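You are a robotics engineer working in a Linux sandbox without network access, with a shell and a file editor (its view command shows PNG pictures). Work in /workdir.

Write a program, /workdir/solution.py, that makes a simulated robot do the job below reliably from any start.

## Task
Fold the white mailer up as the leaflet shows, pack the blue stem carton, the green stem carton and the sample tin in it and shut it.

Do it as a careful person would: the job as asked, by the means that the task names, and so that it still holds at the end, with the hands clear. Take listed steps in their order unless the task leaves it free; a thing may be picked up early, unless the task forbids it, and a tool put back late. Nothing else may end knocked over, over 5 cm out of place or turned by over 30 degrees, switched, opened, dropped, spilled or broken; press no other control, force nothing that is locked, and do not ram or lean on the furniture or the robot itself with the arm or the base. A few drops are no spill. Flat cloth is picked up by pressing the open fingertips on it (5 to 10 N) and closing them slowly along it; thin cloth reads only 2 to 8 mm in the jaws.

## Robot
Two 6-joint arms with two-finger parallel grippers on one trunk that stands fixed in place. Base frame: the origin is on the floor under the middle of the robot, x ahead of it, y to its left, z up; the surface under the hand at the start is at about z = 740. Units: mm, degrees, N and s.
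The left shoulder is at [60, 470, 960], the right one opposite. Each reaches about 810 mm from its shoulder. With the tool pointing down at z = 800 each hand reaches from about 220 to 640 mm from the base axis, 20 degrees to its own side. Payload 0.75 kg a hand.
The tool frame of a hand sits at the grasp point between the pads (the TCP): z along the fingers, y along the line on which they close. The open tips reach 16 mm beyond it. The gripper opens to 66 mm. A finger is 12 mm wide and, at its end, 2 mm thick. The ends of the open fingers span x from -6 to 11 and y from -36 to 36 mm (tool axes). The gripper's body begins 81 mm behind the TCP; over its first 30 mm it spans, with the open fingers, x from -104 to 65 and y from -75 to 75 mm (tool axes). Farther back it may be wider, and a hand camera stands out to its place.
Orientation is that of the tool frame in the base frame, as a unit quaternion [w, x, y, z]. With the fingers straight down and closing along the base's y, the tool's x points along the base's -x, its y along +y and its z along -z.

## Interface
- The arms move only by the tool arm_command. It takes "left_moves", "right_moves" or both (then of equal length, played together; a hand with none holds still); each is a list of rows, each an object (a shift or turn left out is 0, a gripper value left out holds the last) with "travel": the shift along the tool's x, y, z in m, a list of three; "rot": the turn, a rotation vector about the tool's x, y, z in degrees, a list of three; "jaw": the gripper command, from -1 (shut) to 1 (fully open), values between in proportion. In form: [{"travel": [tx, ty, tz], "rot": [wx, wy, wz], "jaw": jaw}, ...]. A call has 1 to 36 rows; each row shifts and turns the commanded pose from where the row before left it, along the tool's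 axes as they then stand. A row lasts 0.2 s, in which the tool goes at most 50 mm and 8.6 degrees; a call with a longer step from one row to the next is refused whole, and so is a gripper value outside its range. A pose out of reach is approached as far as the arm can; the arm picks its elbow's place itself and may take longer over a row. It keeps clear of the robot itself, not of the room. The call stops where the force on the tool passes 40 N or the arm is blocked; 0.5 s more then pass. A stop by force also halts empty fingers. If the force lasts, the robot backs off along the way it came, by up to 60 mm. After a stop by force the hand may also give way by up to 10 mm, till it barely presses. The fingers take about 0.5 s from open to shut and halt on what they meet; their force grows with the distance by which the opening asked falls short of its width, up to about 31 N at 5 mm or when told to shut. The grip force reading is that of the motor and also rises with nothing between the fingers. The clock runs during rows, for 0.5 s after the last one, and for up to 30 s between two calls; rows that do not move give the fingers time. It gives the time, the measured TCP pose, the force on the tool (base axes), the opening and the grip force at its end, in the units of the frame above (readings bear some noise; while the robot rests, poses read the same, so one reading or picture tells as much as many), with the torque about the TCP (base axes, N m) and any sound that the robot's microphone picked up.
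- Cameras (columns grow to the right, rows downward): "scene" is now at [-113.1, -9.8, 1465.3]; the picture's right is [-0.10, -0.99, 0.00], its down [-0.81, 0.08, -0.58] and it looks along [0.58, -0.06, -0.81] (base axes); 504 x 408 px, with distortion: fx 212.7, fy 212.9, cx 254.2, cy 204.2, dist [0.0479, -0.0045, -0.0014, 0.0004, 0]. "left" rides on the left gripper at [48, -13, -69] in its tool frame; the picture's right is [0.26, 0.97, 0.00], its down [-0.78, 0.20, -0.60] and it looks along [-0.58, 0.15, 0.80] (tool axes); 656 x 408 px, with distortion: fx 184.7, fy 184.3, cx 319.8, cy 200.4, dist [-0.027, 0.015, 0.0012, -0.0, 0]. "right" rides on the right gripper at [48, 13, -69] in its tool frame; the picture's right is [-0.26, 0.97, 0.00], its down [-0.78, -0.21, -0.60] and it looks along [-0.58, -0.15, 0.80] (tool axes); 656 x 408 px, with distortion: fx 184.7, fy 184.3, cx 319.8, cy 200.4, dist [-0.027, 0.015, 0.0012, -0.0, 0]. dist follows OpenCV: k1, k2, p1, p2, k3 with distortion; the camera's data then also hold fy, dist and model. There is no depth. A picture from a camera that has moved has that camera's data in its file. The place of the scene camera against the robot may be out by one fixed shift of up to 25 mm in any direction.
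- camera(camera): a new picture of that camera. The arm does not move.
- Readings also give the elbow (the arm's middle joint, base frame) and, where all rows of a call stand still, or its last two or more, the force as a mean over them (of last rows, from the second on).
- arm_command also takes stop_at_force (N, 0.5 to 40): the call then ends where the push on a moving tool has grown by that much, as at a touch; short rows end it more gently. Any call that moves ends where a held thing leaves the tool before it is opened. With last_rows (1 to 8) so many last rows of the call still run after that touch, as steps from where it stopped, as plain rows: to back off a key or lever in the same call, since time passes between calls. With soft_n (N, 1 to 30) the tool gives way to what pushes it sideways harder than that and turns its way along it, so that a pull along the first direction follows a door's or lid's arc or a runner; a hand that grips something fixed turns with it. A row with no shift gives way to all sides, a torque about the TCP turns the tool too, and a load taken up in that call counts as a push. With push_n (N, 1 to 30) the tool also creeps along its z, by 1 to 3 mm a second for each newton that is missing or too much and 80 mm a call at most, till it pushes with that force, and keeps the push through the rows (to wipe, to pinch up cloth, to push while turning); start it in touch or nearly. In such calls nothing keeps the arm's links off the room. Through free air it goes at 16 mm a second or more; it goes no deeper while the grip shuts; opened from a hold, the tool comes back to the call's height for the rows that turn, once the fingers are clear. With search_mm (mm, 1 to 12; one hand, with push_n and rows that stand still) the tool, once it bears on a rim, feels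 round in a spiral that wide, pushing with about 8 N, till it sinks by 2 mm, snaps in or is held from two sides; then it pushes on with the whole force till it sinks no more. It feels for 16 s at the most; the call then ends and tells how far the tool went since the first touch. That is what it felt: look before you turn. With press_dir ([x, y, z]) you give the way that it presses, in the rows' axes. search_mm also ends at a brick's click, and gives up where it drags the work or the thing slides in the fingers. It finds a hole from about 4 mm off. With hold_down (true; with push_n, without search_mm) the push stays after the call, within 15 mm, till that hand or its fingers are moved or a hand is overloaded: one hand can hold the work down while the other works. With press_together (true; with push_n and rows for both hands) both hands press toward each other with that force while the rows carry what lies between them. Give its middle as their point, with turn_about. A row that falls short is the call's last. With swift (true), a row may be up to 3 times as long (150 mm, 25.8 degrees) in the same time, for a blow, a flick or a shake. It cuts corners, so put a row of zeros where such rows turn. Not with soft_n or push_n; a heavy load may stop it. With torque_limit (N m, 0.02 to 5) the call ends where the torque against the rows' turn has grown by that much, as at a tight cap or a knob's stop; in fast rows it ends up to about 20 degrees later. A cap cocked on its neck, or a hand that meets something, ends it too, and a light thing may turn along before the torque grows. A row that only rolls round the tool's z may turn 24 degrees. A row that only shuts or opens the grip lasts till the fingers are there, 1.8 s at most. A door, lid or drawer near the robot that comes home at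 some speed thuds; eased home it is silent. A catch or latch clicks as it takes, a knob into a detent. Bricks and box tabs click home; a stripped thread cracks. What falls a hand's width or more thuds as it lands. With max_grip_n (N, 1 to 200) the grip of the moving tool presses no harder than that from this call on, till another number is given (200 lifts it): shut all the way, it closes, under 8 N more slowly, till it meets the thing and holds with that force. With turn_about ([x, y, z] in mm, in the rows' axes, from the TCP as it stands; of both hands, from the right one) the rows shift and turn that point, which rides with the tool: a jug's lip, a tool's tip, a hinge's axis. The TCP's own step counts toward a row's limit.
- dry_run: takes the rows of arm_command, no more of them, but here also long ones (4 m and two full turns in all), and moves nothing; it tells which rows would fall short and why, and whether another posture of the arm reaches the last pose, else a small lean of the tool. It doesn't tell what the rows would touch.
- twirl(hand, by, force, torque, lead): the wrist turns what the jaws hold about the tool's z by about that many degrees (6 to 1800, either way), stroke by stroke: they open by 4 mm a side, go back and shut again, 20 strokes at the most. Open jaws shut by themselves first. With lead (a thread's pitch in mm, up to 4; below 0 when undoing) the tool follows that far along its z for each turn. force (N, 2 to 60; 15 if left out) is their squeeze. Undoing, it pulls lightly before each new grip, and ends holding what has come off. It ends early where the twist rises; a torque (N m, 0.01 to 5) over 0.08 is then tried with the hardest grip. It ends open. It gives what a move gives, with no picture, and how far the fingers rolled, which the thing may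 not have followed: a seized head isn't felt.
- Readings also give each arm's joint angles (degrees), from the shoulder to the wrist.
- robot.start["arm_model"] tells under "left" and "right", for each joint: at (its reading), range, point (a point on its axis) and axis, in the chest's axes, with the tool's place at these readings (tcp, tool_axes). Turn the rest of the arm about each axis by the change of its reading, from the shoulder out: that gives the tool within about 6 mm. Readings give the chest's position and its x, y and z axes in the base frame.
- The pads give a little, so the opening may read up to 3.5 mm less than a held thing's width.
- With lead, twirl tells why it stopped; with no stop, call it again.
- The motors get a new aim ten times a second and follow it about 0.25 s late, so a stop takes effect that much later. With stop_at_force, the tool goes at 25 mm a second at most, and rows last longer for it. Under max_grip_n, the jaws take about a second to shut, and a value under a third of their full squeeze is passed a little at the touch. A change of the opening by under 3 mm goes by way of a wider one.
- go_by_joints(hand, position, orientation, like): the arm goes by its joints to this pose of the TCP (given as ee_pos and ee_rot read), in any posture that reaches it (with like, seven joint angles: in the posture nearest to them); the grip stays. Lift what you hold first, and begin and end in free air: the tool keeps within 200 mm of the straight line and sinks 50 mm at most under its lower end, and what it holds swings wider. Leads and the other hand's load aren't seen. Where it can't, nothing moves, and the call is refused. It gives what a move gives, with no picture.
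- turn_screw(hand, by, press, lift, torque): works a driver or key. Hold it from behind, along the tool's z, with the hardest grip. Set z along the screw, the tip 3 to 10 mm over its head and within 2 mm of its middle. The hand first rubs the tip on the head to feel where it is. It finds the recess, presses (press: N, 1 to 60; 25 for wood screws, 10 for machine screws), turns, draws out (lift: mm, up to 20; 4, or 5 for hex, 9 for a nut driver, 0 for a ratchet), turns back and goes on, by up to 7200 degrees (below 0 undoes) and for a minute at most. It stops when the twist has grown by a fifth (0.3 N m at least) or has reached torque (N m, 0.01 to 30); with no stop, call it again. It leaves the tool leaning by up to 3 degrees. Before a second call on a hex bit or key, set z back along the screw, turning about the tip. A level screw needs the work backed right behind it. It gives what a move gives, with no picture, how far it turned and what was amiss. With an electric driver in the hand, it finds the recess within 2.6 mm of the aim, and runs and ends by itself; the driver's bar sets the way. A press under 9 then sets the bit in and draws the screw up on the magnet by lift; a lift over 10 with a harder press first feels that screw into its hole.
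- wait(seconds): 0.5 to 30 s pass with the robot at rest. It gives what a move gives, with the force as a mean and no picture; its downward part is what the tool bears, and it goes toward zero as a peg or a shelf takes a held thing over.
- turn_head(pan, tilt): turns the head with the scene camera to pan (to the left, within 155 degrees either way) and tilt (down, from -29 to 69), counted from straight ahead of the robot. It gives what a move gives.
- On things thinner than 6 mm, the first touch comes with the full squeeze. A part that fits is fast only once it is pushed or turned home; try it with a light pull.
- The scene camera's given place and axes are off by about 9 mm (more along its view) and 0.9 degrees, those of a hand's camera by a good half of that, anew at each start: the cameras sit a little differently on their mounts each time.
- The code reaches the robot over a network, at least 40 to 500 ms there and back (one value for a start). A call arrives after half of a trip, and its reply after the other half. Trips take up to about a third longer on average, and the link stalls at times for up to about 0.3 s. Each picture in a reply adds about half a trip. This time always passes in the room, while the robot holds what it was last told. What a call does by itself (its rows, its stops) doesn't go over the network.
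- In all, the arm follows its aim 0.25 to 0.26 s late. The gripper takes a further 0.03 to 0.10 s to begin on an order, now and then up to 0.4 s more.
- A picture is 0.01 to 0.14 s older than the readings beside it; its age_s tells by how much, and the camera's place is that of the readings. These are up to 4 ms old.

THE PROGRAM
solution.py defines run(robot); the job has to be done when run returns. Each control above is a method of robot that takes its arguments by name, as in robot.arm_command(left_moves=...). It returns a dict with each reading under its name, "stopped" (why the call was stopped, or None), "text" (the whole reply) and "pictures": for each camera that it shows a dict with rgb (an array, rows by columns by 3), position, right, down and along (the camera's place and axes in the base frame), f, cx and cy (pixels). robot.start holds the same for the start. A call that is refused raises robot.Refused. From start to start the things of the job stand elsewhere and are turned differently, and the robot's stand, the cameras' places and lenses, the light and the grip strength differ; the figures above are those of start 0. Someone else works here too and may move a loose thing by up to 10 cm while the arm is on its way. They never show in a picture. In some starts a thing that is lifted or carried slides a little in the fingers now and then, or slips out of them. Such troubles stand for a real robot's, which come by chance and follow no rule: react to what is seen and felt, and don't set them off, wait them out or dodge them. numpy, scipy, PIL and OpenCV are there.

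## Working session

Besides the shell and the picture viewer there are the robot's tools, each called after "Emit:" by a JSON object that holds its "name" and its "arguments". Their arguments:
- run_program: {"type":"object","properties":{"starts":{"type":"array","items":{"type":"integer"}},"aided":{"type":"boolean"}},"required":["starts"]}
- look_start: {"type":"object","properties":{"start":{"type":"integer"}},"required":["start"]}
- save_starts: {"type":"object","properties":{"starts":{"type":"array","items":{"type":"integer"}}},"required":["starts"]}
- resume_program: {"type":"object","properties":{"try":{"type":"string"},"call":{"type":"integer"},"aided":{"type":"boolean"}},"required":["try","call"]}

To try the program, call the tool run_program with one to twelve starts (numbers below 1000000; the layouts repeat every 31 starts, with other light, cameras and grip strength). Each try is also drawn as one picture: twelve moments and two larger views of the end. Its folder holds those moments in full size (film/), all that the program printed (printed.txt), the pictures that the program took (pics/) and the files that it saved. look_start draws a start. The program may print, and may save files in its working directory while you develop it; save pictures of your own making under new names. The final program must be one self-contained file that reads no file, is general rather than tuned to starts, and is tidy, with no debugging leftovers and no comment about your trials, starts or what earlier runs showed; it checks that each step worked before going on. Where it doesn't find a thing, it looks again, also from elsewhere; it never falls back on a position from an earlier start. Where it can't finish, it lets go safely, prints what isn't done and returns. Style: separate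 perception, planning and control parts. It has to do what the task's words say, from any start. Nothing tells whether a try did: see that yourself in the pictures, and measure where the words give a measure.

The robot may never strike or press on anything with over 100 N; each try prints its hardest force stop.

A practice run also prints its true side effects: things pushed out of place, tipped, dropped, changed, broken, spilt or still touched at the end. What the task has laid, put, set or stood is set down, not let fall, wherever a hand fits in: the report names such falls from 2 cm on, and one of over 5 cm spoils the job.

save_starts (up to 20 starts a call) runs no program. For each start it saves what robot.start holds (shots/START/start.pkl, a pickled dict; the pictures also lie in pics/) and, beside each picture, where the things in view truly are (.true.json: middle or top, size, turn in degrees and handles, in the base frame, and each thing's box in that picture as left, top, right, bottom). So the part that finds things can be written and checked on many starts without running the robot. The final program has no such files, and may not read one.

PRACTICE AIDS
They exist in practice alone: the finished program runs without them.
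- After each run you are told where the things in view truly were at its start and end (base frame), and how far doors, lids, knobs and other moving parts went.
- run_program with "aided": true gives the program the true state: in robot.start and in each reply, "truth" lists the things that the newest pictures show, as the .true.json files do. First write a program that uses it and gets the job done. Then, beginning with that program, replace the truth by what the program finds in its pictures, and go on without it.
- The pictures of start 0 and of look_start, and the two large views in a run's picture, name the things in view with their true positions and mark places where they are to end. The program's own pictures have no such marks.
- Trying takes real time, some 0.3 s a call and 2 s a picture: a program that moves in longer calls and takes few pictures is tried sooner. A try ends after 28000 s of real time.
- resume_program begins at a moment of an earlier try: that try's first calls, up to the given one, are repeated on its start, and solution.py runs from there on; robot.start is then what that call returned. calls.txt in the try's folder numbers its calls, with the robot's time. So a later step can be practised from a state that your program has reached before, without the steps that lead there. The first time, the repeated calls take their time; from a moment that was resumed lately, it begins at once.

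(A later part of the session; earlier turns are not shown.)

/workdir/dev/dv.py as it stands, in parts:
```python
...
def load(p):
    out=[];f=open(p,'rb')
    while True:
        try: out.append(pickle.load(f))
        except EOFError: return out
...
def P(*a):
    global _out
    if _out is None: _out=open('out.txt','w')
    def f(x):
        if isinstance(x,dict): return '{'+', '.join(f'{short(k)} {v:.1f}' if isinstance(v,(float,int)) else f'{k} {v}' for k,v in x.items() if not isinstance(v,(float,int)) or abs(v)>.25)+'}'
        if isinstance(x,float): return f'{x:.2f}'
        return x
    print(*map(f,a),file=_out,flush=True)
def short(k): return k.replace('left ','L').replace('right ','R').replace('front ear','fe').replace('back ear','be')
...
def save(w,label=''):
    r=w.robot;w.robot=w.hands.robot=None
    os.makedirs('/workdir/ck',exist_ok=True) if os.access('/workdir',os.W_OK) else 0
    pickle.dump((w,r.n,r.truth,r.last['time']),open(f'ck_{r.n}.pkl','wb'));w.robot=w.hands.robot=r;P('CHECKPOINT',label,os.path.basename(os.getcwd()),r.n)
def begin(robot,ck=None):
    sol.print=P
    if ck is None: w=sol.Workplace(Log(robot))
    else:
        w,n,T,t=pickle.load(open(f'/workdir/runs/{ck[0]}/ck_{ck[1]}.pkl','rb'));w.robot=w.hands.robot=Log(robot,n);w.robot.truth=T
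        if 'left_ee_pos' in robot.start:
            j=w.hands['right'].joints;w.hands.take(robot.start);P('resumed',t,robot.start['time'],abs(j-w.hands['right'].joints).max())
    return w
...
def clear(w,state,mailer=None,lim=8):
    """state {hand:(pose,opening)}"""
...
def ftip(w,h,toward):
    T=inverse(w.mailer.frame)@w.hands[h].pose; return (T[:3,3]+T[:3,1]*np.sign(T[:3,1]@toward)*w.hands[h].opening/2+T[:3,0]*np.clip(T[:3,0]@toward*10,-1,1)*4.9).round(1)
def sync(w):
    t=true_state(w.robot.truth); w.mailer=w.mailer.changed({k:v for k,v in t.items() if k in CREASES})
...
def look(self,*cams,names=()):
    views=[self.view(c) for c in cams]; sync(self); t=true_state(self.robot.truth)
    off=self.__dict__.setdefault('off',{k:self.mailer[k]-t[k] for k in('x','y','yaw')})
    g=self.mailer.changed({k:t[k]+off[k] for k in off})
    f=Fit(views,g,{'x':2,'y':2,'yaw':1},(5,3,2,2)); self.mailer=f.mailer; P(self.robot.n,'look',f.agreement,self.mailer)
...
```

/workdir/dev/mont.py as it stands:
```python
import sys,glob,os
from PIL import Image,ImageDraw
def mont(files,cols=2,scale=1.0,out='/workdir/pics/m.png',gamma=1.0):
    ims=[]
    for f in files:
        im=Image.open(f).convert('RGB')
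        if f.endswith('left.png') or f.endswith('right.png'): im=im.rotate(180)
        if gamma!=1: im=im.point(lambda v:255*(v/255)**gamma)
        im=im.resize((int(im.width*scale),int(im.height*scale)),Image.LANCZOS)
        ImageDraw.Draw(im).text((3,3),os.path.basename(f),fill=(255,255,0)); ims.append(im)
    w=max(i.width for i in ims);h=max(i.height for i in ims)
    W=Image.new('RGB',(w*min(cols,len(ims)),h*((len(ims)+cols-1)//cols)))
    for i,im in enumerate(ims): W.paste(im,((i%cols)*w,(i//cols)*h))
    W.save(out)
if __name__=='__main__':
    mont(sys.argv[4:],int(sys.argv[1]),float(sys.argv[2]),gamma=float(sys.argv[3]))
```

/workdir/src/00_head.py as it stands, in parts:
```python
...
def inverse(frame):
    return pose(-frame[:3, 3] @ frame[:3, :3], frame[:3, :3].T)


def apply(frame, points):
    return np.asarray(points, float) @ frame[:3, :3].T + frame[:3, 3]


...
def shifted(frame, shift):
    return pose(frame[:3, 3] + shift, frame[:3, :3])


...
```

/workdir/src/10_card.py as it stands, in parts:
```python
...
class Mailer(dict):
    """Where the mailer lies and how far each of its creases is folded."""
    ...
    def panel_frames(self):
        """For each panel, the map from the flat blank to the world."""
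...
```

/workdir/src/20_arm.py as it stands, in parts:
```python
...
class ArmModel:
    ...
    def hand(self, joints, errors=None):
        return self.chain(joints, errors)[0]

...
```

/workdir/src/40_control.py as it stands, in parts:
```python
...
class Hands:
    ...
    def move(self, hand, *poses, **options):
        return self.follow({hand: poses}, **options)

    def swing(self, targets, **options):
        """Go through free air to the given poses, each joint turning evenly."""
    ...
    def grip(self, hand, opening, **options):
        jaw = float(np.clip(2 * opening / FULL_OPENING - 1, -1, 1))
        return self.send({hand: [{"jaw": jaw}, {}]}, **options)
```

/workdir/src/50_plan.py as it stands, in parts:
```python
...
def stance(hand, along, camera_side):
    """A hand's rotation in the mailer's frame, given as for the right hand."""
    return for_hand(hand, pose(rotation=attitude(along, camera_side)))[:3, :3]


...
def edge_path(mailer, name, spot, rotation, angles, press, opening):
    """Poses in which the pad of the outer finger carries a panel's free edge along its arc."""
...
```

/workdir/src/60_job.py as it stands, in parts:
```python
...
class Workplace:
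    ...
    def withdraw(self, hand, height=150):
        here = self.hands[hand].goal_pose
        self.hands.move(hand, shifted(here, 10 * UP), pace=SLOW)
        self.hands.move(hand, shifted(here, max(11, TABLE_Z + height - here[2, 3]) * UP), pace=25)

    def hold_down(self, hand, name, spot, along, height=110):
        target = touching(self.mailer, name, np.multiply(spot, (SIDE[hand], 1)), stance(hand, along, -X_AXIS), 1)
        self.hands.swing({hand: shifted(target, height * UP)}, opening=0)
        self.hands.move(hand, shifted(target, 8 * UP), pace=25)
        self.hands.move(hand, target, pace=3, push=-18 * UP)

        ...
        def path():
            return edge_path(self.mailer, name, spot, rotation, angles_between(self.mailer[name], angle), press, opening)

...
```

```bash
cd /workdir && cat > dev/tip.py <<'E'
"""tip.py RUN hand a b : lowest fingertip corners in the mailer's frame per call"""
import sys; sys.path.insert(0,'/workdir/dev')
from dv import *
L=load(glob.glob(f'/workdir/runs/{sys.argv[1]}*/log.pkl')[0]); h=sys.argv[2]; a,b=int(sys.argv[3]),int(sys.argv[4])
v=[k for n,k,r in L if n=='note' and k['name'] in('view','state')]
cur=v[0]; last=None
for n,k,r in L:
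    if n=='note' and k['name'] in('view','state'): cur=k
    if n!='note' and 'left_ee_pos' in r: last=r
    if n=='note' and k['name']=='servo' and a<=k['n']<=b:
        m=cur['arms'][h][0]; B=inverse(Mailer(cur['mailer']).frame); g,aim,way,j,push,op=k['d'][h]
        T=B@m.hand(j); G=B@m.hand(g)
        c=[min((apply(T,(x,s*op/2,0)) for x in(-4.9,4.9)),key=lambda p:p[2]).round(1) for s in(-1,1)]
        print(k['n'],f"t{last['time']:.1f}",*c,'e',(T-G)[:3,3].round(1),'op',op,'gf',last[h+'_grasp_force'],'F',(B[:3,:3]@last[h+'_contact_force']).round(),{short(q):k['truth'].get(q) for q in sys.argv[5:]})
E
python3 dev/tip.py 025 right 96 121 front x; python3 dev/tip.py 025 left 91 104 front x; python3 dev/mont.py 2 1 .8 runs/025_start14/pics/*right.png; ls runs/025_start14/pics
```

```text
97 t201.7 [  35.6 -120.4    4.9] [ 35.7 -55.1  13.9] e [-0.5 -0.3  0.8] op 66.0 gf 0.0 F [-3.  1.  5.] {'front': 0.0, 'x': 392.0}
98 t202.9 [  36.9 -120.9   -1. ] [ 36.9 -55.6   8. ] e [ 0.7 -0.8  2. ] op 66.0 gf 0.0 F [-2. -1. 11.] {'front': 0.0, 'x': 392.0}
99 t204.1 [  37.1 -114.4   -1.1] [ 36.9 -69.6   4.8] e [ 0.9 -4.6  0.3] op 45.2 gf 2.4 F [ 4. -5. 12.] {'front': 0.0, 'x': 393.0}
100 t205.9 [  38.7 -114.2    3.8] [ 38.5 -69.8   9.6] e [ 2.4 -5.  -3.6] op 44.8 gf 1.0 F [ -4.  -1. -11.] {'front': 4.2, 'x': 393.0}
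101 t207.7 [  35.9 -106.6   18.3] [ 35.8 -63.   24.6] e [-0.3  0.4  2.7] op 44.0 gf 0.1 F [ 0. -1. -8.] {'front': 0.6, 'x': 393.0}
102 t209.5 [  35.7 -104.9   26.1] [ 35.6 -61.4  32.3] e [-0.5 -1.   2.3] op 44.0 gf 0.1 F [-1. -1. -9.] {'front': 0.6, 'x': 393.0}
103 t211.3 [  35.5 -101.7   33.6] [ 35.3 -58.1  39.8] e [-0.7 -2.   2.3] op 44.0 gf 0.1 F [ 0. -1. -8.] {'front': 0.6, 'x': 393.0}
104 t212.5 [ 36.6 -98.7  36.9] [ 36.5 -55.2  43.1] e [ 0.4 -1.7  2.1] op 44.0 gf 0.1 F [ 1. -1. -8.] {'front': 0.6, 'x': 393.0}
105 t213.7 [  35.9 -109.8   36.5] [ 35.7 -44.4  45.8] e [-0.4 -1.8  3.2] op 66.0 gf 0.1 F [ 1. -1. -7.] {'front': 0.6, 'x': 393.0}
106 t214.9 [  35.5 -109.    45.2] [ 35.3 -43.6  54.4] e [-0.7 -1.   1.9] op 66.0 gf 0.0 F [ 0. -1. -8.] {'front': 0.6, 'x': 393.0}
107 t216.0 [  36.1 -109.5   84.9] [ 35.9 -44.2  94.1] e [-0.2 -1.6  2.2] op 66.0 gf 0.2 F [ 1.  0. -8.] {'front': 0.6, 'x': 393.0}
110 t217.3 [  36.6 -122.3   88. ] [ 36.8 -56.9  96.9] e [ 1.8 -1.5  0.9] op 66.0 gf 0.0 F [-12.   7.  -5.] {'front': 0.6, 'x': 393.0}
111 t218.4 [  36.5 -122.7   88.2] [ 36.8 -57.3  97. ] e [ 1.8 -1.9  1.1] op 66.0 gf 0.0 F [-11.   7.  -5.] {'front': 0.6, 'x': 393.0}
113 t220.2 [  34.4 -121.3    5.9] [ 34.8 -56.   15.1] e [-0.3 -0.7  2. ] op 66.0 gf 0.1 F [-2.  1.  5.] {'front': 0.6, 'x': 393.0}
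114 t221.2 [  34.8 -121.8    2.9] [ 34.9 -56.4  12.1] e [-0.  -1.1 -1. ] op 66.0 gf 0.1 F [-0. -1.  4.] {'front': 0.6, 'x': 393.0}
115 t222.2 [  35.  -121.7    2.9] [ 35.  -56.3  11.9] e [ 0.1 -1.  -1.1] op 66.0 gf 0.0 F [-4.  2. -5.] {'front': 0.6, 'x': 393.0}
116 t223.2 [  35.1 -120.2    4.7] [ 35.  -54.9  13.9] e [0.2 0.4 0.9] op 66.0 gf 0.0 F [-4.  1. -8.] {'front': 0.6, 'x': 393.0}
117 t224.4 [  36.7 -120.5   -1. ] [ 36.9 -55.1   8. ] e [1.9 0.2 2. ] op 66.0 gf 0.0 F [ 3. -2. 13.] {'front': 0.6, 'x': 393.0}
118 t225.6 [  36.1 -115.2   -1. ] [ 35.7 -70.4   5.1] e [ 1.  -4.9  0.5] op 45.2 gf 3.3 F [ 7. -7. 15.] {'front': 0.3, 'x': 394.0}
119 t227.9 [  36.5 -110.7    9.1] [ 36.4 -67.1  15. ] e [ 1.6 -1.6  0.9] op 44.0 gf 0.0 F [-1. -0. -9.] {'front': 0.5, 'x': 394.0}
120 t230.1 [  34.7 -108.    19.4] [ 34.5 -64.5  25.6] e [-0.2 -1.4  1.9] op 44.0 gf 0.0 F [ 0. -1. -8.] {'front': 0.5, 'x': 394.0}
121 t232.3 [  34.9 -103.9   27.6] [ 34.7 -60.3  33.8] e [-0.  -1.2  1.3] op 44.0 gf 0.0 F [ 1. -2. -8.] {'front': 0.5, 'x': 394.0}
91 t194.0 [-34.1  25.8 111.5] [-34.1  25.8 111.5] e [-0.2  0.5 -0.2] op 0.0 gf 20.0 F [-10. -11.   2.] {'front': 0.0, 'x': 392.0}
92 t195.6 [-33.8  26.2  10.4] [-33.8  26.2  10.4] e [0.2 0.9 0.7] op 0.0 gf 19.4 F [-11. -10.   5.] {'front': 0.0, 'x': 392.0}
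93 t197.0 [-34.2  25.    1.3] [-34.2  25.    1.3] e [-0.2 -0.3 -0.4] op 0.0 gf 19.6 F [-5. -2. 23.] {'front': 0.0, 'x': 392.0}
94 t198.8 [-34.2  24.9   1.4] [-34.2  24.9   1.4] e [-0.3 -0.4 -0.3] op 0.0 gf 19.1 F [-5. -2. 22.] {'front': 0.0, 'x': 392.0}
95 t199.9 [-34.1  24.9   1.4] [-34.1  24.9   1.4] e [-0.2 -0.4 -0.3] op 0.0 gf 19.6 F [-5. -2. 22.] {'front': 0.0, 'x': 392.0}
97 t201.7 [-34.1  24.9   1.4] [-34.1  24.9   1.4] e [-0.2 -0.4 -0.3] op 0.0 gf 20.0 F [-5. -1. 21.] {'front': 0.0, 'x': 392.0}
98 t202.9 [-34.1  25.1   1.4] [-34.1  25.1   1.4] e [-0.2 -0.3 -0.3] op 0.0 gf 19.2 F [-5. -1. 21.] {'front': 0.0, 'x': 392.0}
99 t204.1 [-34.1  25.7   1.3] [-34.1  25.7   1.3] e [-0.2  0.4 -0.4] op 0.0 gf 19.9 F [-3. -1. 20.] {'front': 0.0, 'x': 393.0}
100 t205.9 [-34.1  25.7   1.3] [-34.1  25.7   1.3] e [-0.1  0.4 -0.4] op 0.0 gf 19.4 F [-5. -2. 21.] {'front': 4.2, 'x': 393.0}
101 t207.7 [-34.   25.7   1.4] [-34.   25.7   1.4] e [-0.   0.4 -0.3] op 0.0 gf 19.5 F [-4. -2. 21.] {'front': 0.6, 'x': 393.0}
102 t209.5 [-33.9  25.7   1.4] [-33.9  25.7   1.4] e [ 0.   0.4 -0.3] op 0.0 gf 19.9 F [-4. -2. 20.] {'front': 0.6, 'x': 393.0}
103 t211.3 [-33.9  25.8   1.4] [-33.9  25.8   1.4] e [ 0.   0.4 -0.3] op 0.0 gf 19.3 F [-4. -2. 20.] {'front': 0.6, 'x': 393.0}
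104 t212.5 [-33.9  25.8   1.4] [-33.9  25.8   1.4] e [ 0.   0.4 -0.3] op 0.0 gf 19.2 F [-4. -2. 21.] {'front': 0.6, 'x': 393.0}
112_right.json
112_right.png
120_right.json
120_right.png
134_right.json
134_right.png
135_scene.json
135_scene.png
138_right.json
138_right.png
160_right.json
160_right.png
161_scene.json
161_scene.png
```

View /workdir/pics/m.png

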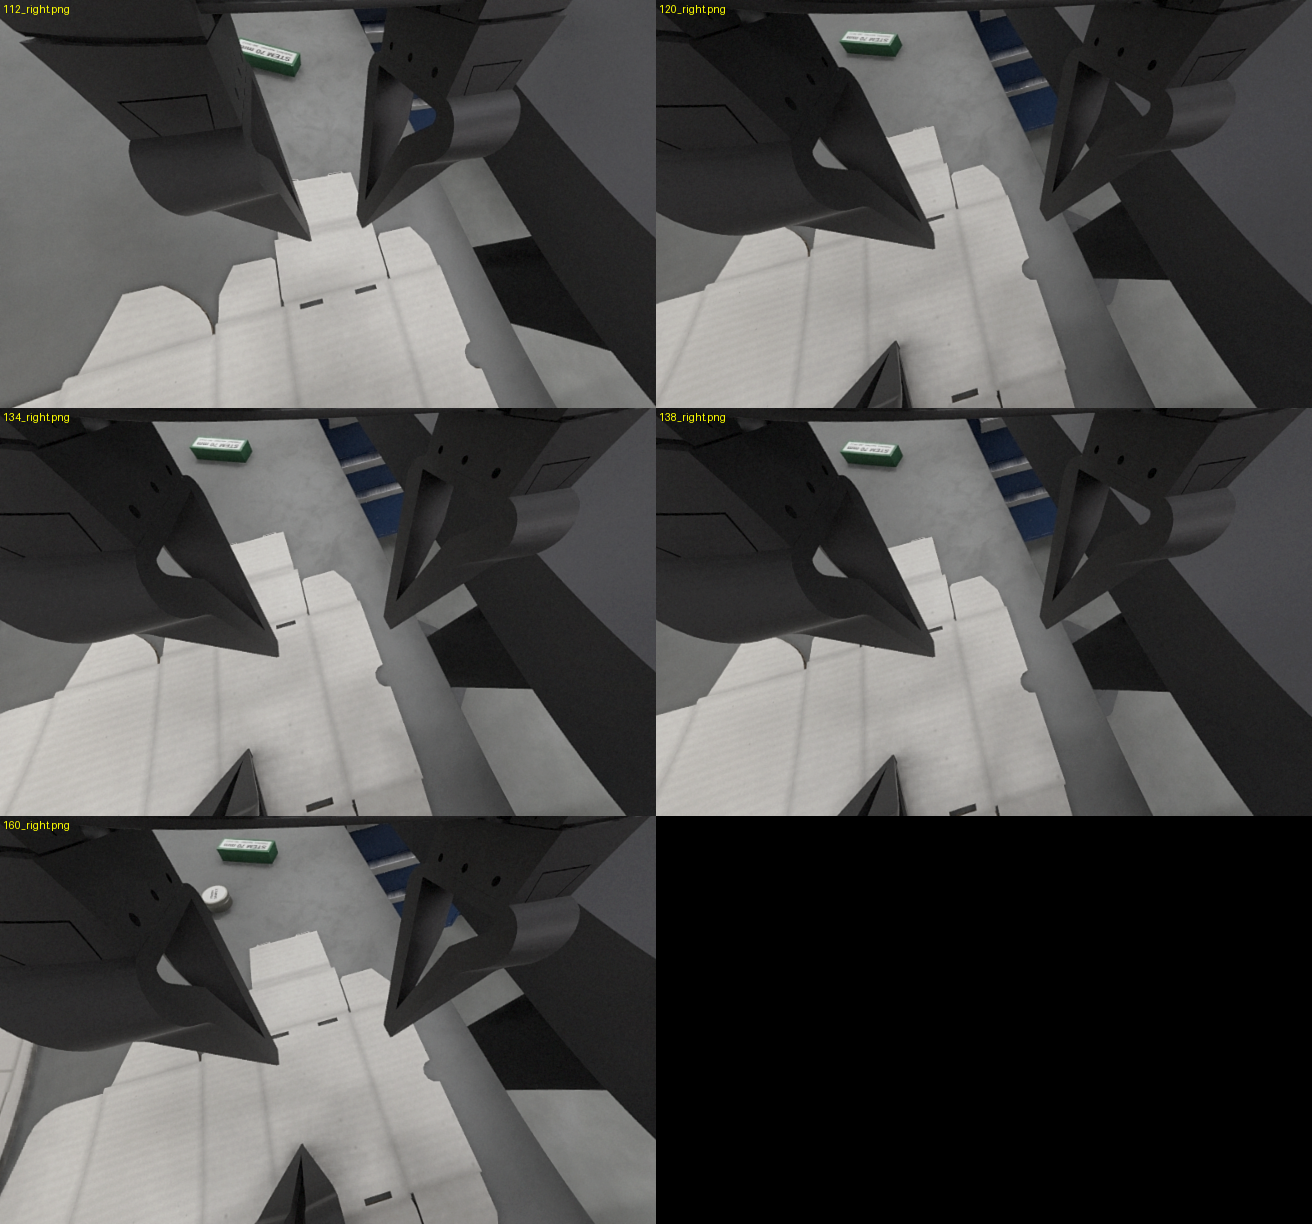

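```bash
cd /workdir && cat > solution.py <<'E'
import sys; sys.path.insert(0,'/workdir/dev')
from dv import *
def run(robot):
    w=begin(robot,('025_start14',93)); H=w.hands
    B=w.mailer.frame
    H.move('left',H['left'].goal_pose,push=-20*UP-5*B[:3,1])
    for lean,T,press,pace in ((-.25,.14,12,1.5),(-.25,.14,16,1.5),(0,.14,12,1.5),(0,.14,16,1.5),(0,.14,12,.7),(0,.14,12,4),(0,.09,12,1.5),(0,.2,12,1.5)):
        R=stance('right',(lean,T,-1),(-1,0,0)); op=66-2*(press+3)
        path=lambda a: edge_path(w.mailer,'front',(35,-117),R,a,press,op)
        H.move('right',shifted(path([0])[0],40*UP),opening=66,pace=25); w.look('right')
        b=path([0])[0]
        P('VAR',lean,T,press,pace,clear(w,{'right':(b,op)}))
        H.move('right',shifted(b,7*UP)); H.move('right',b,pace=3,push=-1.5*UP)
        o=[]
        def show(l):
            sync(w); p=ftip(w,'right',(0,-1,-1)); q=apply(inverse(w.mailer.panel_frames()['front'])@w.mailer.frame,p)
            o.extend([l,(q[1:]+(117,0)).round(1),w.mailer['front'],w.robot.last['right_grasp_force'],'|'])
        show('down'); H.grip('right',op); show('in')
        for a in (8,15):
            H.move('right',*path([a]),pace=pace); show(a)
        H.grip('right',66); show('off'); P(*o)
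E
```

```text
(no output)
```

Emit:
{"name": "resume_program", "arguments": {"try": "025_start14", "call": 93, "aided": true}}

```text
start 14: the program ran to its end; ended at 272 s after 65 calls; force stops 0; side effects: stem mailer is still touched; picture: runs/026_start14/film.png
truly, at the start (base frame, mm): white mailer middle [390.0, -103.0, 741.0], turned -97.0 degrees; blue stem carton middle [433.0, 169.0, 749.0], turned 9.0 degrees; white mailer inside top [394.0, -104.0, 743.0], turned -97.0 degrees; green stem carton middle [411.0, -459.0, 749.0], turned -29.0 degrees; sample tin middle [474.0, -349.0, 748.0], turned -98.0 degrees; white mailer right inner wall middle [365.0, -291.0, 741.0], turned to 0.0 degrees (shut 90.0, open 0.0); white mailer right wall top middle [370.0, -257.0, 741.0], turned to 0.0 degrees (shut 90.0, open 0.0); white mailer right outer wall middle [374.0, -222.0, 741.0], turned to -0.0 degrees (shut 90.0, open 0.0); white mailer right front ear middle [292.0, -200.0, 741.0], turned to -0.0 degrees (shut 90.0, open 0.0); white mailer right back ear middle [459.0, -222.0, 741.0], turned to 0.0 degrees (shut 90.0, open 0.0); white mailer left front ear middle [321.0, 16.0, 741.0], turned to -0.0 degrees (shut 90.0, open 0.0); white mailer right lid wing middle [545.0, -225.0, 741.0], turned to 0.0 degrees (shut 90.0, open 0.0); white mailer left outer wall middle [405.0, 16.0, 741.0], turned to -0.0 degrees (shut 90.0, open 0.0); white mailer left wall top middle [410.0, 50.0, 741.0], turned to 0.0 degrees (shut 90.0, open 0.0); white mailer front wall middle [305.0, -92.0, 741.0], turned to 0.0 degrees (shut 90.0, open 0.0); white mailer back wall middle [475.0, -114.0, 741.0], turned to -0.0 degrees (shut 90.0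, open 0.0)
truly, at the end (base frame, mm): white mailer middle [401.0, -10.0, 741.0], turned -89.0 degrees; blue stem carton middle [558.0, 166.0, 749.0], turned 0.0 degrees; white mailer inside top [405.0, -10.0, 743.0], turned -89.0 degrees; green stem carton middle [411.0, -459.0, 749.0], turned -29.0 degrees; white mailer front wall middle [316.0, -11.0, 742.0], turned to 0.4 degrees (shut 90.0, open 0.0); white mailer right front ear middle [318.0, -120.0, 742.0], turned to 0.4 degrees (shut 90.0, open 0.0); white mailer back wall middle [487.0, -9.0, 742.0], turned to 0.1 degrees (shut 90.0, open 0.0); white mailer left outer wall middle [399.0, 110.0, 742.0], turned to 0.6 degrees (shut 90.0, open 0.0); white mailer left back ear middle [484.0, 99.0, 742.0], turned to 0.6 degrees (shut 90.0, open 0.0); white mailer left wall top middle [399.0, 144.0, 742.0], turned to 0.0 degrees (shut 90.0, open 0.0); white mailer left front ear middle [315.0, 97.0, 742.0], turned to 0.6 degrees (shut 90.0, open 0.0); white mailer right outer wall middle [402.0, -130.0, 742.0], turned to 0.5 degrees (shut 90.0, open 0.0); white mailer left inner wall middle [398.0, 179.0, 743.0], turned to -0.0 degrees (shut 90.0, open 0.0); white mailer right wall top middle [403.0, -165.0, 742.0], turned to -0.0 degrees (shut 90.0, open 0.0); white mailer lid middle [570.0, -8.0, 742.0], turned to -0.1 degrees (shut 90.0, open 0.0); white mailer left lid wing middle [569.0, 92.0, 742.0], turned to 0.2 degrees (shut 90.0, open 0.0)
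truly, parts that move: white mailer right inner wall turns from 90 (shut) to 0 (open) degrees: 0 at the start, 0 to 0 on the way, -0 at the end; white mailer right wall top turns from 90 (shut) to 0 (open) degrees: 0 at the start, 0 to 0.3 on the way, -0 at the end; white mailer right outer wall turns from 90 (shut) to 0 (open) degrees: -0 at the start, -0 to 0.5 on the way, 0.5 at the end; white mailer right front ear turns from 90 (shut) to 0 (open) degrees: -0 at the start, -0 to 0.4 on the way, 0.4 at the end; white mailer right back ear turns from 90 (shut) to 0 (open) degrees: 0 at the start, 0 to 0 on the way, 0 at the end; white mailer left front ear turns from 90 (shut) to 0 (open) degrees: -0 at the start, -0 to 0.6 on the way, 0.6 at the end; white mailer right lid wing turns from 90 (shut) to 0 (open) degrees: 0 at the start, 0 to 0 on the way, 0 at the end; white mailer left outer wall turns from 90 (shut) to 0 (open) degrees: -0 at the start, -0 to 0.8 on the way, 0.6 at the end
```

```bash
cd /workdir && ./o
```

```text
== /workdir/runs/026_start14
resumed 197.00 197.00 0.02
96 look 1.00 {x 391.7, y -10.9, z 741.5, yaw -91.0, Rtop 0.3}
VAR -0.25 0.14 12 1.50 r.f--front -1; r.f+-front 2; r.rail-platform 13
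down [-3.3 -1.1] 0.00 0.00 | in [ 2.8 -1. ] -0.00 4.10 | 8 [ 2.5 -1. ] 3.20 3.30 | 15 [ 2.9 -0.6] 4.70 3.90 | off [-2.   8.4] 0.60 0.00 |
104 look 1.00 {x 393.7, y -9.6, z 741.5, yaw -90.4, front 0.6, Lfe 0.3, Rfe 0.3, Router 0.4}
VAR -0.25 0.14 16 1.50 r.f--front -2; r.f+-front 0; r.rail-platform 16
down [-2.8 -1.6] 0.60 0.00 | in [ 4.1 -1.6] 0.70 5.30 | 8 [ 4.  -1.5] 4.40 3.60 | 15 [ 4.2 -1.4] 5.40 4.10 | off [-2.   4.3] 0.40 0.10 |
112 look 1.00 {x 396.5, y -7.8, z 741.5, yaw -89.8, front 0.4, Lfe 0.5, Lbe 0.4, Louter 0.5, Rfe 0.4, Router 0.5}
VAR 0 0.14 12 1.50 r.f--front -1; r.f+-front 1
down [-2.5 -1.8] 0.40 0.30 | in [ 2.4 -1.3] 0.00 4.90 | 8 [ 2. -1.] 5.40 3.20 | 15 [ 2.2 -1. ] 5.60 3.20 | off [-13.    1.2] 0.90 0.00 |
120 look 0.99 {x 397.8, y -7.3, z 741.5, yaw -89.5, front 0.9, Lfe 0.5, Lbe 0.4, Louter 0.5, Rfe 0.4, Router 0.5}
VAR 0 0.14 16 1.50 r.f--front -2; r.f+-front -0
down [-2.8 -2.2] 0.90 0.10 | in [ 1.9 -2.1] 0.90 5.60 | 8 [ 1.8 -2. ] 2.10 3.80 | 15 [ 1.9 -2. ] 4.80 4.60 | off [-2.9  8.3] 0.60 0.00 |
128 look 1.00 {x 398.8, y -6.6, z 741.5, yaw -89.3, front 0.6, Lfe 0.5, Lbe 0.6, Louter 0.7, Rfe 0.4, Router 0.4}
VAR 0 0.14 12 0.70 r.f--front -1; r.f+-front 1
down [-4.3 -1.8] 0.60 0.10 | in [ 1.5 -1.7] 0.60 4.10 | 8 [ 1.2 -1.9] 3.30 2.50 | 15 [ 1.2 -1.8] 5.90 3.80 | off [-2.5  8.7] 0.30 0.00 |
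136 look 0.99 {x 399.3, y -6.8, z 741.5, yaw -89.2, front 0.3, Lfe 0.5, Lbe 0.6, Louter 0.7, Rfe 0.4, Router 0.4}
VAR 0 0.14 12 4 r.f--front -1; r.f+-front 2
down [-4.5 -1.7] 0.30 0.10 | in [ 1.2 -1.5] 0.20 4.10 | 8 [ 0.8 -1.4] 3.60 3.00 | 15 [ 1.  -1.5] 5.50 3.90 | off [-2.4  8.2] 0.40 0.00 |
144 look 1.00 {x 399.6, y -6.9, z 741.5, yaw -89.1, front 0.4, Lfe 0.5, Lbe 0.6, Louter 0.8, Rfe 0.4, Router 0.4}
VAR 0 0.09 12 1.50 r.f--front -1; r.f+-front -0
down [-2.3 -1.8] 0.40 0.50 | in [ 1.  -1.8] 0.40 7.50 | 8 [ 0.7 -1.9] 4.00 3.00 | 15 [ 0.8 -1.7] 6.10 4.00 | off [-1.9  9.4] 0.30 0.10 |
152 look 0.99 {x 399.8, y -6.5, z 741.5, yaw -89.1, front 0.3, Lfe 0.6, Lbe 0.6, Louter 0.8, Rfe 0.4, Router 0.3}
VAR 0 0.20 12 1.50 r.f--front -1; r.rail-platform 16
down [-3.9 -1.4] 0.30 0.00 | in [ 1.7 -1.2] 0.10 3.50 | 8 [ 1.5 -1.1] 2.70 3.60 | 15 [ 1.4 -0.9] 5.80 3.70 | off [-2.4  7.9] 0.40 0.00 |
15:21:52
```

```bash
cd /workdir && cat > solution.py <<'E'
import sys; sys.path.insert(0,'/workdir/dev')
from dv import *
def run(robot):
    w=begin(robot,('025_start14',93)); H=w.hands
    B=w.mailer.frame
    H.move('left',H['left'].goal_pose,push=-20*UP-5*B[:3,1])
    for lean,T,press,pace in ((-.1,.16,12,2),):
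        R=stance('right',(lean,T,-1),(-1,0,0)); op=66-2*(press+3)
        path=lambda a: edge_path(M,'front',(35,-117),R,a,press,op)
        M=w.mailer
        H.move('right',shifted(path([0])[0],40*UP),opening=66,pace=25); w.look('right')
        M=w.mailer
        b=path([0])[0]
        P('VAR',lean,T,press,pace,clear(w,{'right':(b,op)}))
        H.move('right',shifted(b,7*UP)); H.move('right',b,pace=3,push=-1.5*UP)
        def show(l):
            sync(w); p=ftip(w,'right',(0,-1,-1)); q=apply(inverse(w.mailer.panel_frames()['front'])@w.mailer.frame,p)
            P(l,(q[1:]+(117,0)).round(1),w.mailer['front'],w.robot.last['right_grasp_force'],(B[:3,:3].T@(H['right'].pose-H['right'].goal_pose)[:3,3]).round(1),(B[:3,:3].T@w.robot.last['right_contact_force']).round())
        show('down'); H.grip('right',op); show('in')
        for a in (10,20,30,40,50,60,70,80,90):
            H.move('right',*path([a-5,a]),pace=pace,push=3*UP); show(a)
        H.grip('right',66); show('off'); w.withdraw('right',100); show('up')
    save(w)
E
```

```text
(no output)
```

Emit:
{"name": "resume_program", "arguments": {"try": "025_start14", "call": 93, "aided": true}}

```text
start 14: the program ran to its end; ended at 224 s after 18 calls; force stops 0; side effects: stem mailer is still touched; picture: runs/027_start14/film.png
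truly, at the start (base frame, mm): white mailer middle [390.0, -103.0, 741.0], turned -97.0 degrees; blue stem carton middle [433.0, 169.0, 749.0], turned 9.0 degrees; white mailer inside top [394.0, -104.0, 743.0], turned -97.0 degrees; green stem carton middle [411.0, -459.0, 749.0], turned -29.0 degrees; sample tin middle [474.0, -349.0, 748.0], turned -98.0 degrees; white mailer right inner wall middle [365.0, -291.0, 741.0], turned to 0.0 degrees (shut 90.0, open 0.0); white mailer right wall top middle [370.0, -257.0, 741.0], turned to 0.0 degrees (shut 90.0, open 0.0); white mailer right outer wall middle [374.0, -222.0, 741.0], turned to -0.0 degrees (shut 90.0, open 0.0); white mailer right front ear middle [292.0, -200.0, 741.0], turned to -0.0 degrees (shut 90.0, open 0.0); white mailer right back ear middle [459.0, -222.0, 741.0], turned to 0.0 degrees (shut 90.0, open 0.0); white mailer left front ear middle [321.0, 16.0, 741.0], turned to -0.0 degrees (shut 90.0, open 0.0); white mailer right lid wing middle [545.0, -225.0, 741.0], turned to 0.0 degrees (shut 90.0, open 0.0); white mailer left outer wall middle [405.0, 16.0, 741.0], turned to -0.0 degrees (shut 90.0, open 0.0); white mailer left wall top middle [410.0, 50.0, 741.0], turned to 0.0 degrees (shut 90.0, open 0.0); white mailer front wall middle [305.0, -92.0, 741.0], turned to 0.0 degrees (shut 90.0, open 0.0); white mailer back wall middle [475.0, -114.0, 741.0], turned to -0.0 degrees (shut 90.0, open 0.0)
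truly, at the end (base frame, mm): white mailer middle [392.0, -13.0, 741.0], turned -91.0 degrees; blue stem carton middle [558.0, 166.0, 749.0], turned 0.0 degrees; white mailer inside top [396.0, -13.0, 743.0], turned -91.0 degrees; green stem carton middle [411.0, -459.0, 749.0], turned -29.0 degrees; sample tin middle [474.0, -349.0, 748.0], turned -98.0 degrees; white mailer back wall middle [478.0, -15.0, 742.0], turned to 0.1 degrees (shut 90.0, open 0.0); white mailer left outer wall middle [395.0, 107.0, 742.0], turned to 0.3 degrees (shut 90.0, open 0.0); white mailer left back ear middle [479.0, 94.0, 742.0], turned to 0.1 degrees (shut 90.0, open 0.0); white mailer left wall top middle [396.0, 142.0, 742.0], turned to 0.2 degrees (shut 90.0, open 0.0); white mailer front wall middle [307.0, -11.0, 742.0], turned to 0.0 degrees (shut 90.0, open 0.0); white mailer left front ear middle [311.0, 98.0, 742.0], turned to 0.2 degrees (shut 90.0, open 0.0); white mailer right front ear middle [306.0, -120.0, 742.0], turned to 0.0 degrees (shut 90.0, open 0.0); white mailer right outer wall middle [389.0, -133.0, 742.0], turned to 0.2 degrees (shut 90.0, open 0.0); white mailer left inner wall middle [397.0, 176.0, 742.0], turned to 0.1 degrees (shut 90.0, open 0.0); white mailer lid middle [562.0, -17.0, 742.0], turned to -0.0 degrees (shut 90.0, open 0.0); white mailer left lid wing middle [564.0, 83.0, 742.0], turned to 0.0 degrees (shut 90.0, open 0.0)
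truly, parts that move: white mailer right inner wall turns from 90 (shut) to 0 (open) degrees: 0 at the start, 0 to 0 on the way, -0 at the end; white mailer right wall top turns from 90 (shut) to 0 (open) degrees: 0 at the start, 0 to 0.3 on the way, 0.2 at the end; white mailer right outer wall turns from 90 (shut) to 0 (open) degrees: -0 at the start, -0 to 0.2 on the way, 0.2 at the end; white mailer right front ear turns from 90 (shut) to 0 (open) degrees: -0 at the start, -0 to -0 on the way, 0 at the end; white mailer right back ear turns from 90 (shut) to 0 (open) degrees: 0 at the start, 0 to 0 on the way, 0 at the end; white mailer left front ear turns from 90 (shut) to 0 (open) degrees: -0 at the start, -0 to 0.2 on the way, 0.2 at the end; white mailer right lid wing turns from 90 (shut) to 0 (open) degrees: 0 at the start, 0 to 0 on the way, 0 at the end; white mailer left outer wall turns from 90 (shut) to 0 (open) degrees: -0 at the start, -0 to 0.3 on the way, 0.3 at the end
```

```bash
cd /workdir && ./o
```

```text
== /workdir/runs/027_start14
resumed 197.00 197.00 0.02
96 look 0.99 {x 391.6, y -10.6, z 741.5, yaw -90.8, Rtop 0.3}
VAR -0.10 0.16 12 2 r.f--front -1; r.rail-platform 12
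down [-3.1 -1. ] 0.00 0.00 [ 1.7 -0.2  2.7] [ 9. -4. 12.]
in [ 1.8 -1.1] -0.00 4.00 [ 0.3 -9.4  0.1] [  6. -10.  16.]
10 [ 1.7 -0.8] 5.90 3.60 [ 0.1 -9.8 -2.2] [ -2.  -7. -10.]
20 [14.9 22.8] -0.00 0.00 [-3.4  0.3  6.9] [-5.  2. -6.]
30 [18.8 29.9] 0.00 0.00 [-3.2  0.6  5.9] [ 1. -3. -8.]
40 [24.  37.7] 0.00 0.20 [-3.3  1.   6.2] [ 0. -0. -8.]
50 [29.9 44.1] 0.00 0.10 [-2.7  0.8  6.2] [-1.  0. -8.]
60 [36.8 49.8] 0.00 0.10 [-2.9  0.6  6.5] [ 2. -1. -7.]
70 [45.4 52.6] 0.00 0.00 [-2.6  1.2  5.2] [13. -9.  2.]
80 [54.1 55.2] 0.00 0.00 [-2.2  1.4  5.3] [12. -8.  2.]
90 [62.2 56.5] 0.00 0.00 [-2.7  0.7  5.6] [12. -9.  2.]
off [47.2 53.9] 0.00 0.00 [-3.1  0.5  5.4] [-7.  4.  0.]
up [47.3 94. ] 0.00 0.00 [0.2 0.6 1.1] [ 1. -0. -7.]
CHECKPOINT  027_start14 111
15:25:45
```

```bash
cd /workdir && cat > solution.py <<'E'
import sys; sys.path.insert(0,'/workdir/dev')
from dv import *
def run(robot):
    w=begin(robot,('024_start14',89)); H=w.hands
    w.hold_down('left','floor',(-20,25),(-.75,-.1,-1))
    B=w.mailer.frame
    for name,spot,R,press,angs in (('right front ear',(135.1,-85),stance('right',(-.25,-.1,-1),(0,-1,0)),10,(10,20,30,40,45)),('front',(100,-114.4),stance('right',(-.1,.16,-1),(-1,0,0)),8,(10,20,30,40,50,60,70,80,90))):
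        out=B[:3,:3]@np.cross(UP,PANELS[name].axis)
        H.move('left',H['left'].goal_pose,push=-20*UP+4*out)
        op=66-2*(press+3)
        path=lambda a: edge_path(M,name,spot,R,a,press,op)
        M=w.mailer
        H.swing({'right':shifted(path([0])[0],70*UP)},opening=66); w.look('right')
        M=w.mailer
        b=path([0])[0]
        P('VAR',clear(w,{'right':(b,op)}))
        H.move('right',shifted(b,7*UP)); H.move('right',b,pace=3,push=-1.5*UP)
        def show(l):
            sync(w); p=ftip(w,'right',B[:3,:3].T@out-UP); q=apply(inverse(w.mailer.panel_frames()['right front ear'])@w.mailer.frame,p)
            P(l,(q-(*spot,0)).round(1),w.mailer['front'],w.mailer['right front ear'],w.robot.last['right_grasp_force'],(B[:3,:3].T@(H['right'].pose-H['right'].goal_pose)[:3,3]).round(1))
        show('down'); H.grip('right',op); show('in')
        for a in angs:
            H.move('right',*path([a-5,a]),pace=2); show(a)
        H.grip('right',66); show('off'); w.withdraw('right',100); show('up')
        save(w)
E
```

```text
(no output)
```

Emit:
{"name": "resume_program", "arguments": {"try": "024_start14", "call": 89, "aided": true}}

```text
start 14: the program ran to its end; ended at 250 s after 38 calls; force stops 0; side effects: stem mailer is still touched; picture: runs/028_start14/film.png
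truly, at the start (base frame, mm): white mailer middle [390.0, -103.0, 741.0], turned -97.0 degrees; blue stem carton middle [433.0, 169.0, 749.0], turned 9.0 degrees; white mailer inside top [394.0, -104.0, 743.0], turned -97.0 degrees; green stem carton middle [411.0, -459.0, 749.0], turned -29.0 degrees; sample tin middle [474.0, -349.0, 748.0], turned -98.0 degrees; white mailer right inner wall middle [365.0, -291.0, 741.0], turned to 0.0 degrees (shut 90.0, open 0.0); white mailer right wall top middle [370.0, -257.0, 741.0], turned to 0.0 degrees (shut 90.0, open 0.0); white mailer right outer wall middle [374.0, -222.0, 741.0], turned to -0.0 degrees (shut 90.0, open 0.0); white mailer right front ear middle [292.0, -200.0, 741.0], turned to -0.0 degrees (shut 90.0, open 0.0); white mailer right back ear middle [459.0, -222.0, 741.0], turned to 0.0 degrees (shut 90.0, open 0.0); white mailer left front ear middle [321.0, 16.0, 741.0], turned to -0.0 degrees (shut 90.0, open 0.0); white mailer right lid wing middle [545.0, -225.0, 741.0], turned to 0.0 degrees (shut 90.0, open 0.0); white mailer left outer wall middle [405.0, 16.0, 741.0], turned to -0.0 degrees (shut 90.0, open 0.0); white mailer left wall top middle [410.0, 50.0, 741.0], turned to 0.0 degrees (shut 90.0, open 0.0); white mailer front wall middle [305.0, -92.0, 741.0], turned to 0.0 degrees (shut 90.0, open 0.0); white mailer back wall middle [475.0, -114.0, 741.0], turned to -0.0 degrees (shut 90.0, open 0.0)
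truly, at the end (base frame, mm): white mailer middle [394.0, -11.0, 741.0], turned -92.0 degrees; blue stem carton middle [558.0, 166.0, 749.0], turned 0.0 degrees; white mailer inside top [398.0, -11.0, 743.0], turned -92.0 degrees; green stem carton middle [411.0, -459.0, 749.0], turned -29.0 degrees; sample tin middle [474.0, -349.0, 748.0], turned -98.0 degrees; white mailer back wall middle [480.0, -15.0, 742.0], turned to 0.1 degrees (shut 90.0, open 0.0); white mailer front wall middle [309.0, -7.0, 742.0], turned to 0.1 degrees (shut 90.0, open 0.0); white mailer right outer wall middle [389.0, -131.0, 742.0], turned to 0.5 degrees (shut 90.0, open 0.0); white mailer right back ear middle [474.0, -123.0, 742.0], turned to 0.3 degrees (shut 90.0, open 0.0); white mailer right front ear middle [305.0, -116.0, 746.0], turned to 10.3 degrees (shut 90.0, open 0.0); white mailer left outer wall middle [399.0, 109.0, 742.0], turned to 0.2 degrees (shut 90.0, open 0.0); white mailer left back ear middle [483.0, 94.0, 742.0], turned to 0.3 degrees (shut 90.0, open 0.0); white mailer right wall top middle [387.0, -166.0, 742.0], turned to 0.2 degrees (shut 90.0, open 0.0); white mailer lid middle [563.0, -18.0, 742.0], turned to -0.1 degrees (shut 90.0, open 0.0); white mailer right inner wall middle [386.0, -200.0, 742.0], turned to -0.0 degrees (shut 90.0, open 0.0); white mailer left front ear middle [315.0, 101.0, 742.0], turned to 0.1 degrees (shut 90.0, open 0.0)
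truly, parts that move: white mailer right inner wall turns from 90 (shut) to 0 (open) degrees: 0 at the start, 0 to 0 on the way, -0 at the end; white mailer right wall top turns from 90 (shut) to 0 (open) degrees: 0 at the start, 0 to 0.3 on the way, 0.2 at the end; white mailer right outer wall turns from 90 (shut) to 0 (open) degrees: -0 at the start, -0 to 0.5 on the way, 0.5 at the end; white mailer right front ear turns from 90 (shut) to 0 (open) degrees: -0 at the start, -0 to 34.7 on the way, 10.3 at the end; white mailer right back ear turns from 90 (shut) to 0 (open) degrees: 0 at the start, 0 to 0.4 on the way, 0.3 at the end; white mailer left front ear turns from 90 (shut) to 0 (open) degrees: -0 at the start, -0 to 0.1 on the way, 0.1 at the end; white mailer right lid wing turns from 90 (shut) to 0 (open) degrees: 0 at the start, 0 to 0 on the way, 0 at the end; white mailer left outer wall turns from 90 (shut) to 0 (open) degrees: -0 at the start, -0 to 0.2 on the way, 0.2 at the end
```

```bash
cd /workdir && ./o
```

```text
== /workdir/runs/028_start14
resumed 190.90 191.00 0.06
97 look 0.99 {x 392.1, y -9.9, z 741.5, yaw -91.1, Rtop 0.3}
VAR r.f--Rfe -2
down [ 3.3 -1.7 -0.9] 0.00 0.00 0.10 [ 0.6 -0.2  3.7]
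in [-4.4 -0.9 -1. ] 0.10 -0.00 3.00 [4.9 0.2 0.4]
10 [-4.5 -0.9 -0.7] 0.10 5.10 1.10 [ 5.4 -0.1 -2.4]
20 [-4.9 -1.2 -0.1] 0.10 12.60 3.70 [ 5.3 -0.1 -2.6]
30 [-4.6 -1.   0.4] 0.10 20.30 3.20 [ 6.3 -0.1 -2.7]
40 [-4.2 -0.8  0.9] -0.00 28.90 3.70 [ 7.3  0.  -1.8]
45 [-4.3 -0.7  1.5] 0.00 34.70 3.60 [ 6.5  0.1 -0.1]
off [-3.  -1.5 18.3] 0.00 11.50 0.00 [ 0.7 -0.1  2.8]
up [10.2 -2.  80.3] 0.00 11.50 0.00 [ 1.3 -0.4  0.5]
CHECKPOINT  028_start14 108
112 look 0.99 {x 392.8, y -8.4, z 741.5, yaw -92.5, Rfe 11.5, Router 0.5}
VAR r.f--Rfe -3; r.f+-Rfe 1; r.rail-platform 11
down [-1.2 -1.9 -3.8] 0.00 11.50 0.00 [-0.1  0.7  2.4]
in [-3.   2.7 -3. ] 0.00 10.30 2.30 [-1.8 -5.   0.5]
10 [-0.9  6.1  5.1] 0.10 10.30 0.00 [-1.  -2.6 -0.1]
20 [ 1.8 11.  14.8] 0.10 10.30 0.00 [-0.2  0.2  1.1]
30 [ 2.7 14.3 23. ] 0.10 10.30 0.10 [-0.7 -0.1  0.9]
40 [ 4.1 19.6 29.9] 0.10 10.30 0.10 [-0.6  0.2  0.3]
50 [ 6.2 25.6 36.9] 0.10 10.30 0.00 [ 0.3 -0.1  0.9]
60 [ 6.7 33.2 43.6] 0.10 10.30 0.00 [-0.6  0.2  2.2]
70 [ 7.5 41.9 49. ] 0.10 10.30 0.10 [-0.9  0.7  3.6]
80 [ 8.9 49.9 50.4] 0.10 10.30 0.00 [ 0.4 -0.   2.4]
90 [ 8.1 59.1 49.8] 0.10 10.30 0.10 [-0.3  0.1  0.6]
off [ 7.7 48.2 48.3] 0.10 10.30 0.10 [-0.4  0.1  0.7]
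up [16.7 48.7 90.1] 0.10 10.30 0.10 [1.  0.6 1.6]
CHECKPOINT  028_start14 127
15:28:16
```

```bash
cd /workdir && cat > solution.py <<'E'
import sys; sys.path.insert(0,'/workdir/dev')
from dv import *
def run(robot):
    w=begin(robot,('024_start14',89)); H=w.hands
    w.hold_down('left','floor',(-20,25),(-.75,-.1,-1))
    save(w)
    B=w.mailer.frame
    name='front'; spot=(25,-117); out=-B[:3,1]
    for lean,T,press in ((0,.16,12),(0,.16,12),(0,.16,16),(0,.16,16),(0,.16,20)):
        R=stance('right',(lean,T,-1),(-1,0,0))
        H.move('left',H['left'].goal_pose,push=-22*UP+6*out)
        op=66-2*(press+3)
        path=lambda a: edge_path(M,name,spot,R,a,press,op)
        M=w.mailer
        H.swing({'right':shifted(path([0])[0],70*UP)},opening=66); w.look('right')
        M=w.mailer
        b=path([M['front']])[0]
        P('VAR',T,press,clear(w,{'right':(b,op)}))
        H.move('right',shifted(b,7*UP)); H.move('right',shifted(b,T*(press+3)*UP),pace=3,push=-2.5*UP)
        o=[]
        def show(l):
            sync(w); p=ftip(w,'right',B[:3,:3].T@out-UP); q=apply(inverse(w.mailer.panel_frames()[name])@w.mailer.frame,p)
            o.extend([l,(q-(*spot,0))[1:].round(1),w.mailer['front'],w.robot.last['right_grasp_force'],'|'])
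        show('down'); H.grip('right',op); show('in')
        for a in (8,12,16,20,24,28,32,36,40):
            H.move('right',*path([a]),pace=1.5); show(a)
            if a>12 and w.mailer['front']<2: break
        H.grip('right',66); w.withdraw('right',100); show('up'); P(*o)
        if w.mailer['front']>3: break
    save(w)
E
```

```text
(no output)
```

Emit:
{"name": "resume_program", "arguments": {"try": "024_start14", "call": 89, "aided": true}}

```text
start 14: the program ran to its end; ended at 271 s after 69 calls; force stops 1, the hardest at 40 N; side effects: stem mailer is still touched; picture: runs/029_start14/film.png
truly, at the start (base frame, mm): white mailer middle [390.0, -103.0, 741.0], turned -97.0 degrees; blue stem carton middle [433.0, 169.0, 749.0], turned 9.0 degrees; white mailer inside top [394.0, -104.0, 743.0], turned -97.0 degrees; green stem carton middle [411.0, -459.0, 749.0], turned -29.0 degrees; sample tin middle [474.0, -349.0, 748.0], turned -98.0 degrees; white mailer right inner wall middle [365.0, -291.0, 741.0], turned to 0.0 degrees (shut 90.0, open 0.0); white mailer right wall top middle [370.0, -257.0, 741.0], turned to 0.0 degrees (shut 90.0, open 0.0); white mailer right outer wall middle [374.0, -222.0, 741.0], turned to -0.0 degrees (shut 90.0, open 0.0); white mailer right front ear middle [292.0, -200.0, 741.0], turned to -0.0 degrees (shut 90.0, open 0.0); white mailer right back ear middle [459.0, -222.0, 741.0], turned to 0.0 degrees (shut 90.0, open 0.0); white mailer left front ear middle [321.0, 16.0, 741.0], turned to -0.0 degrees (shut 90.0, open 0.0); white mailer right lid wing middle [545.0, -225.0, 741.0], turned to 0.0 degrees (shut 90.0, open 0.0); white mailer left outer wall middle [405.0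, 16.0, 741.0], turned to -0.0 degrees (shut 90.0, open 0.0); white mailer left wall top middle [410.0, 50.0, 741.0], turned to 0.0 degrees (shut 90.0, open 0.0); white mailer front wall middle [305.0, -92.0, 741.0], turned to 0.0 degrees (shut 90.0, open 0.0); white mailer back wall middle [475.0, -114.0, 741.0], turned to -0.0 degrees (shut 90.0, open 0.0)
truly, at the end (base frame, mm): white mailer middle [398.0, -13.0, 742.0], turned -92.0 degrees; blue stem carton middle [558.0, 166.0, 749.0], turned 0.0 degrees; white mailer inside top [402.0, -13.0, 743.0], turned -92.0 degrees; green stem carton middle [411.0, -459.0, 749.0], turned -29.0 degrees; sample tin middle [474.0, -349.0, 748.0], turned -98.0 degrees; white mailer back wall middle [484.0, -15.0, 742.0], turned to -0.0 degrees (shut 90.0, open 0.0); white mailer front wall middle [313.0, -10.0, 742.0], turned to 1.2 degrees (shut 90.0, open 0.0); white mailer right outer wall middle [395.0, -133.0, 742.0], turned to 0.1 degrees (shut 90.0, open 0.0); white mailer right back ear middle [479.0, -124.0, 742.0], turned to 0.0 degrees (shut 90.0, open 0.0); white mailer left outer wall middle [402.0, 107.0, 742.0], turned to 0.1 degrees (shut 90.0, open 0.0); white mailer left back ear middle [486.0, 94.0, 742.0], turned to 0.1 degrees (shut 90.0, open 0.0); white mailer right front ear middle [311.0, -119.0, 742.0], turned to 0.0 degrees (shut 90.0, open 0.0); white mailer right wall top middle [394.0, -167.0, 742.0], turned to 0.3 degrees (shut 90.0, open 0.0); white mailer lid middle [568.0, -18.0, 742.0], turned to 0.1 degrees (shut 90.0, open 0.0); white mailer left front ear middle [318.0, 99.0, 742.0], turned to 0.1 degrees (shut 90.0, open 0.0); white mailer left wall top middle [403.0, 142.0, 742.0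], turned to 0.1 degrees (shut 90.0, open 0.0)
truly, parts that move: white mailer right inner wall turns from 90 (shut) to 0 (open) degrees: 0 at the start, 0 to 0 on the way, -0 at the end; white mailer right wall top turns from 90 (shut) to 0 (open) degrees: 0 at the start, 0 to 0.3 on the way, 0.3 at the end; white mailer right outer wall turns from 90 (shut) to 0 (open) degrees: -0 at the start, -0 to 0.2 on the way, 0.1 at the end; white mailer right front ear turns from 90 (shut) to 0 (open) degrees: -0 at the start, -0 to -0 on the way, 0 at the end; white mailer right back ear turns from 90 (shut) to 0 (open) degrees: 0 at the start, 0 to 0 on the way, 0 at the end; white mailer left front ear turns from 90 (shut) to 0 (open) degrees: -0 at the start, -0 to 0.1 on the way, 0.1 at the end; white mailer right lid wing turns from 90 (shut) to 0 (open) degrees: 0 at the start, 0 to 0 on the way, 0 at the end; white mailer left outer wall turns from 90 (shut) to 0 (open) degrees: -0 at the start, -0 to 0.2 on the way, 0.1 at the end
```

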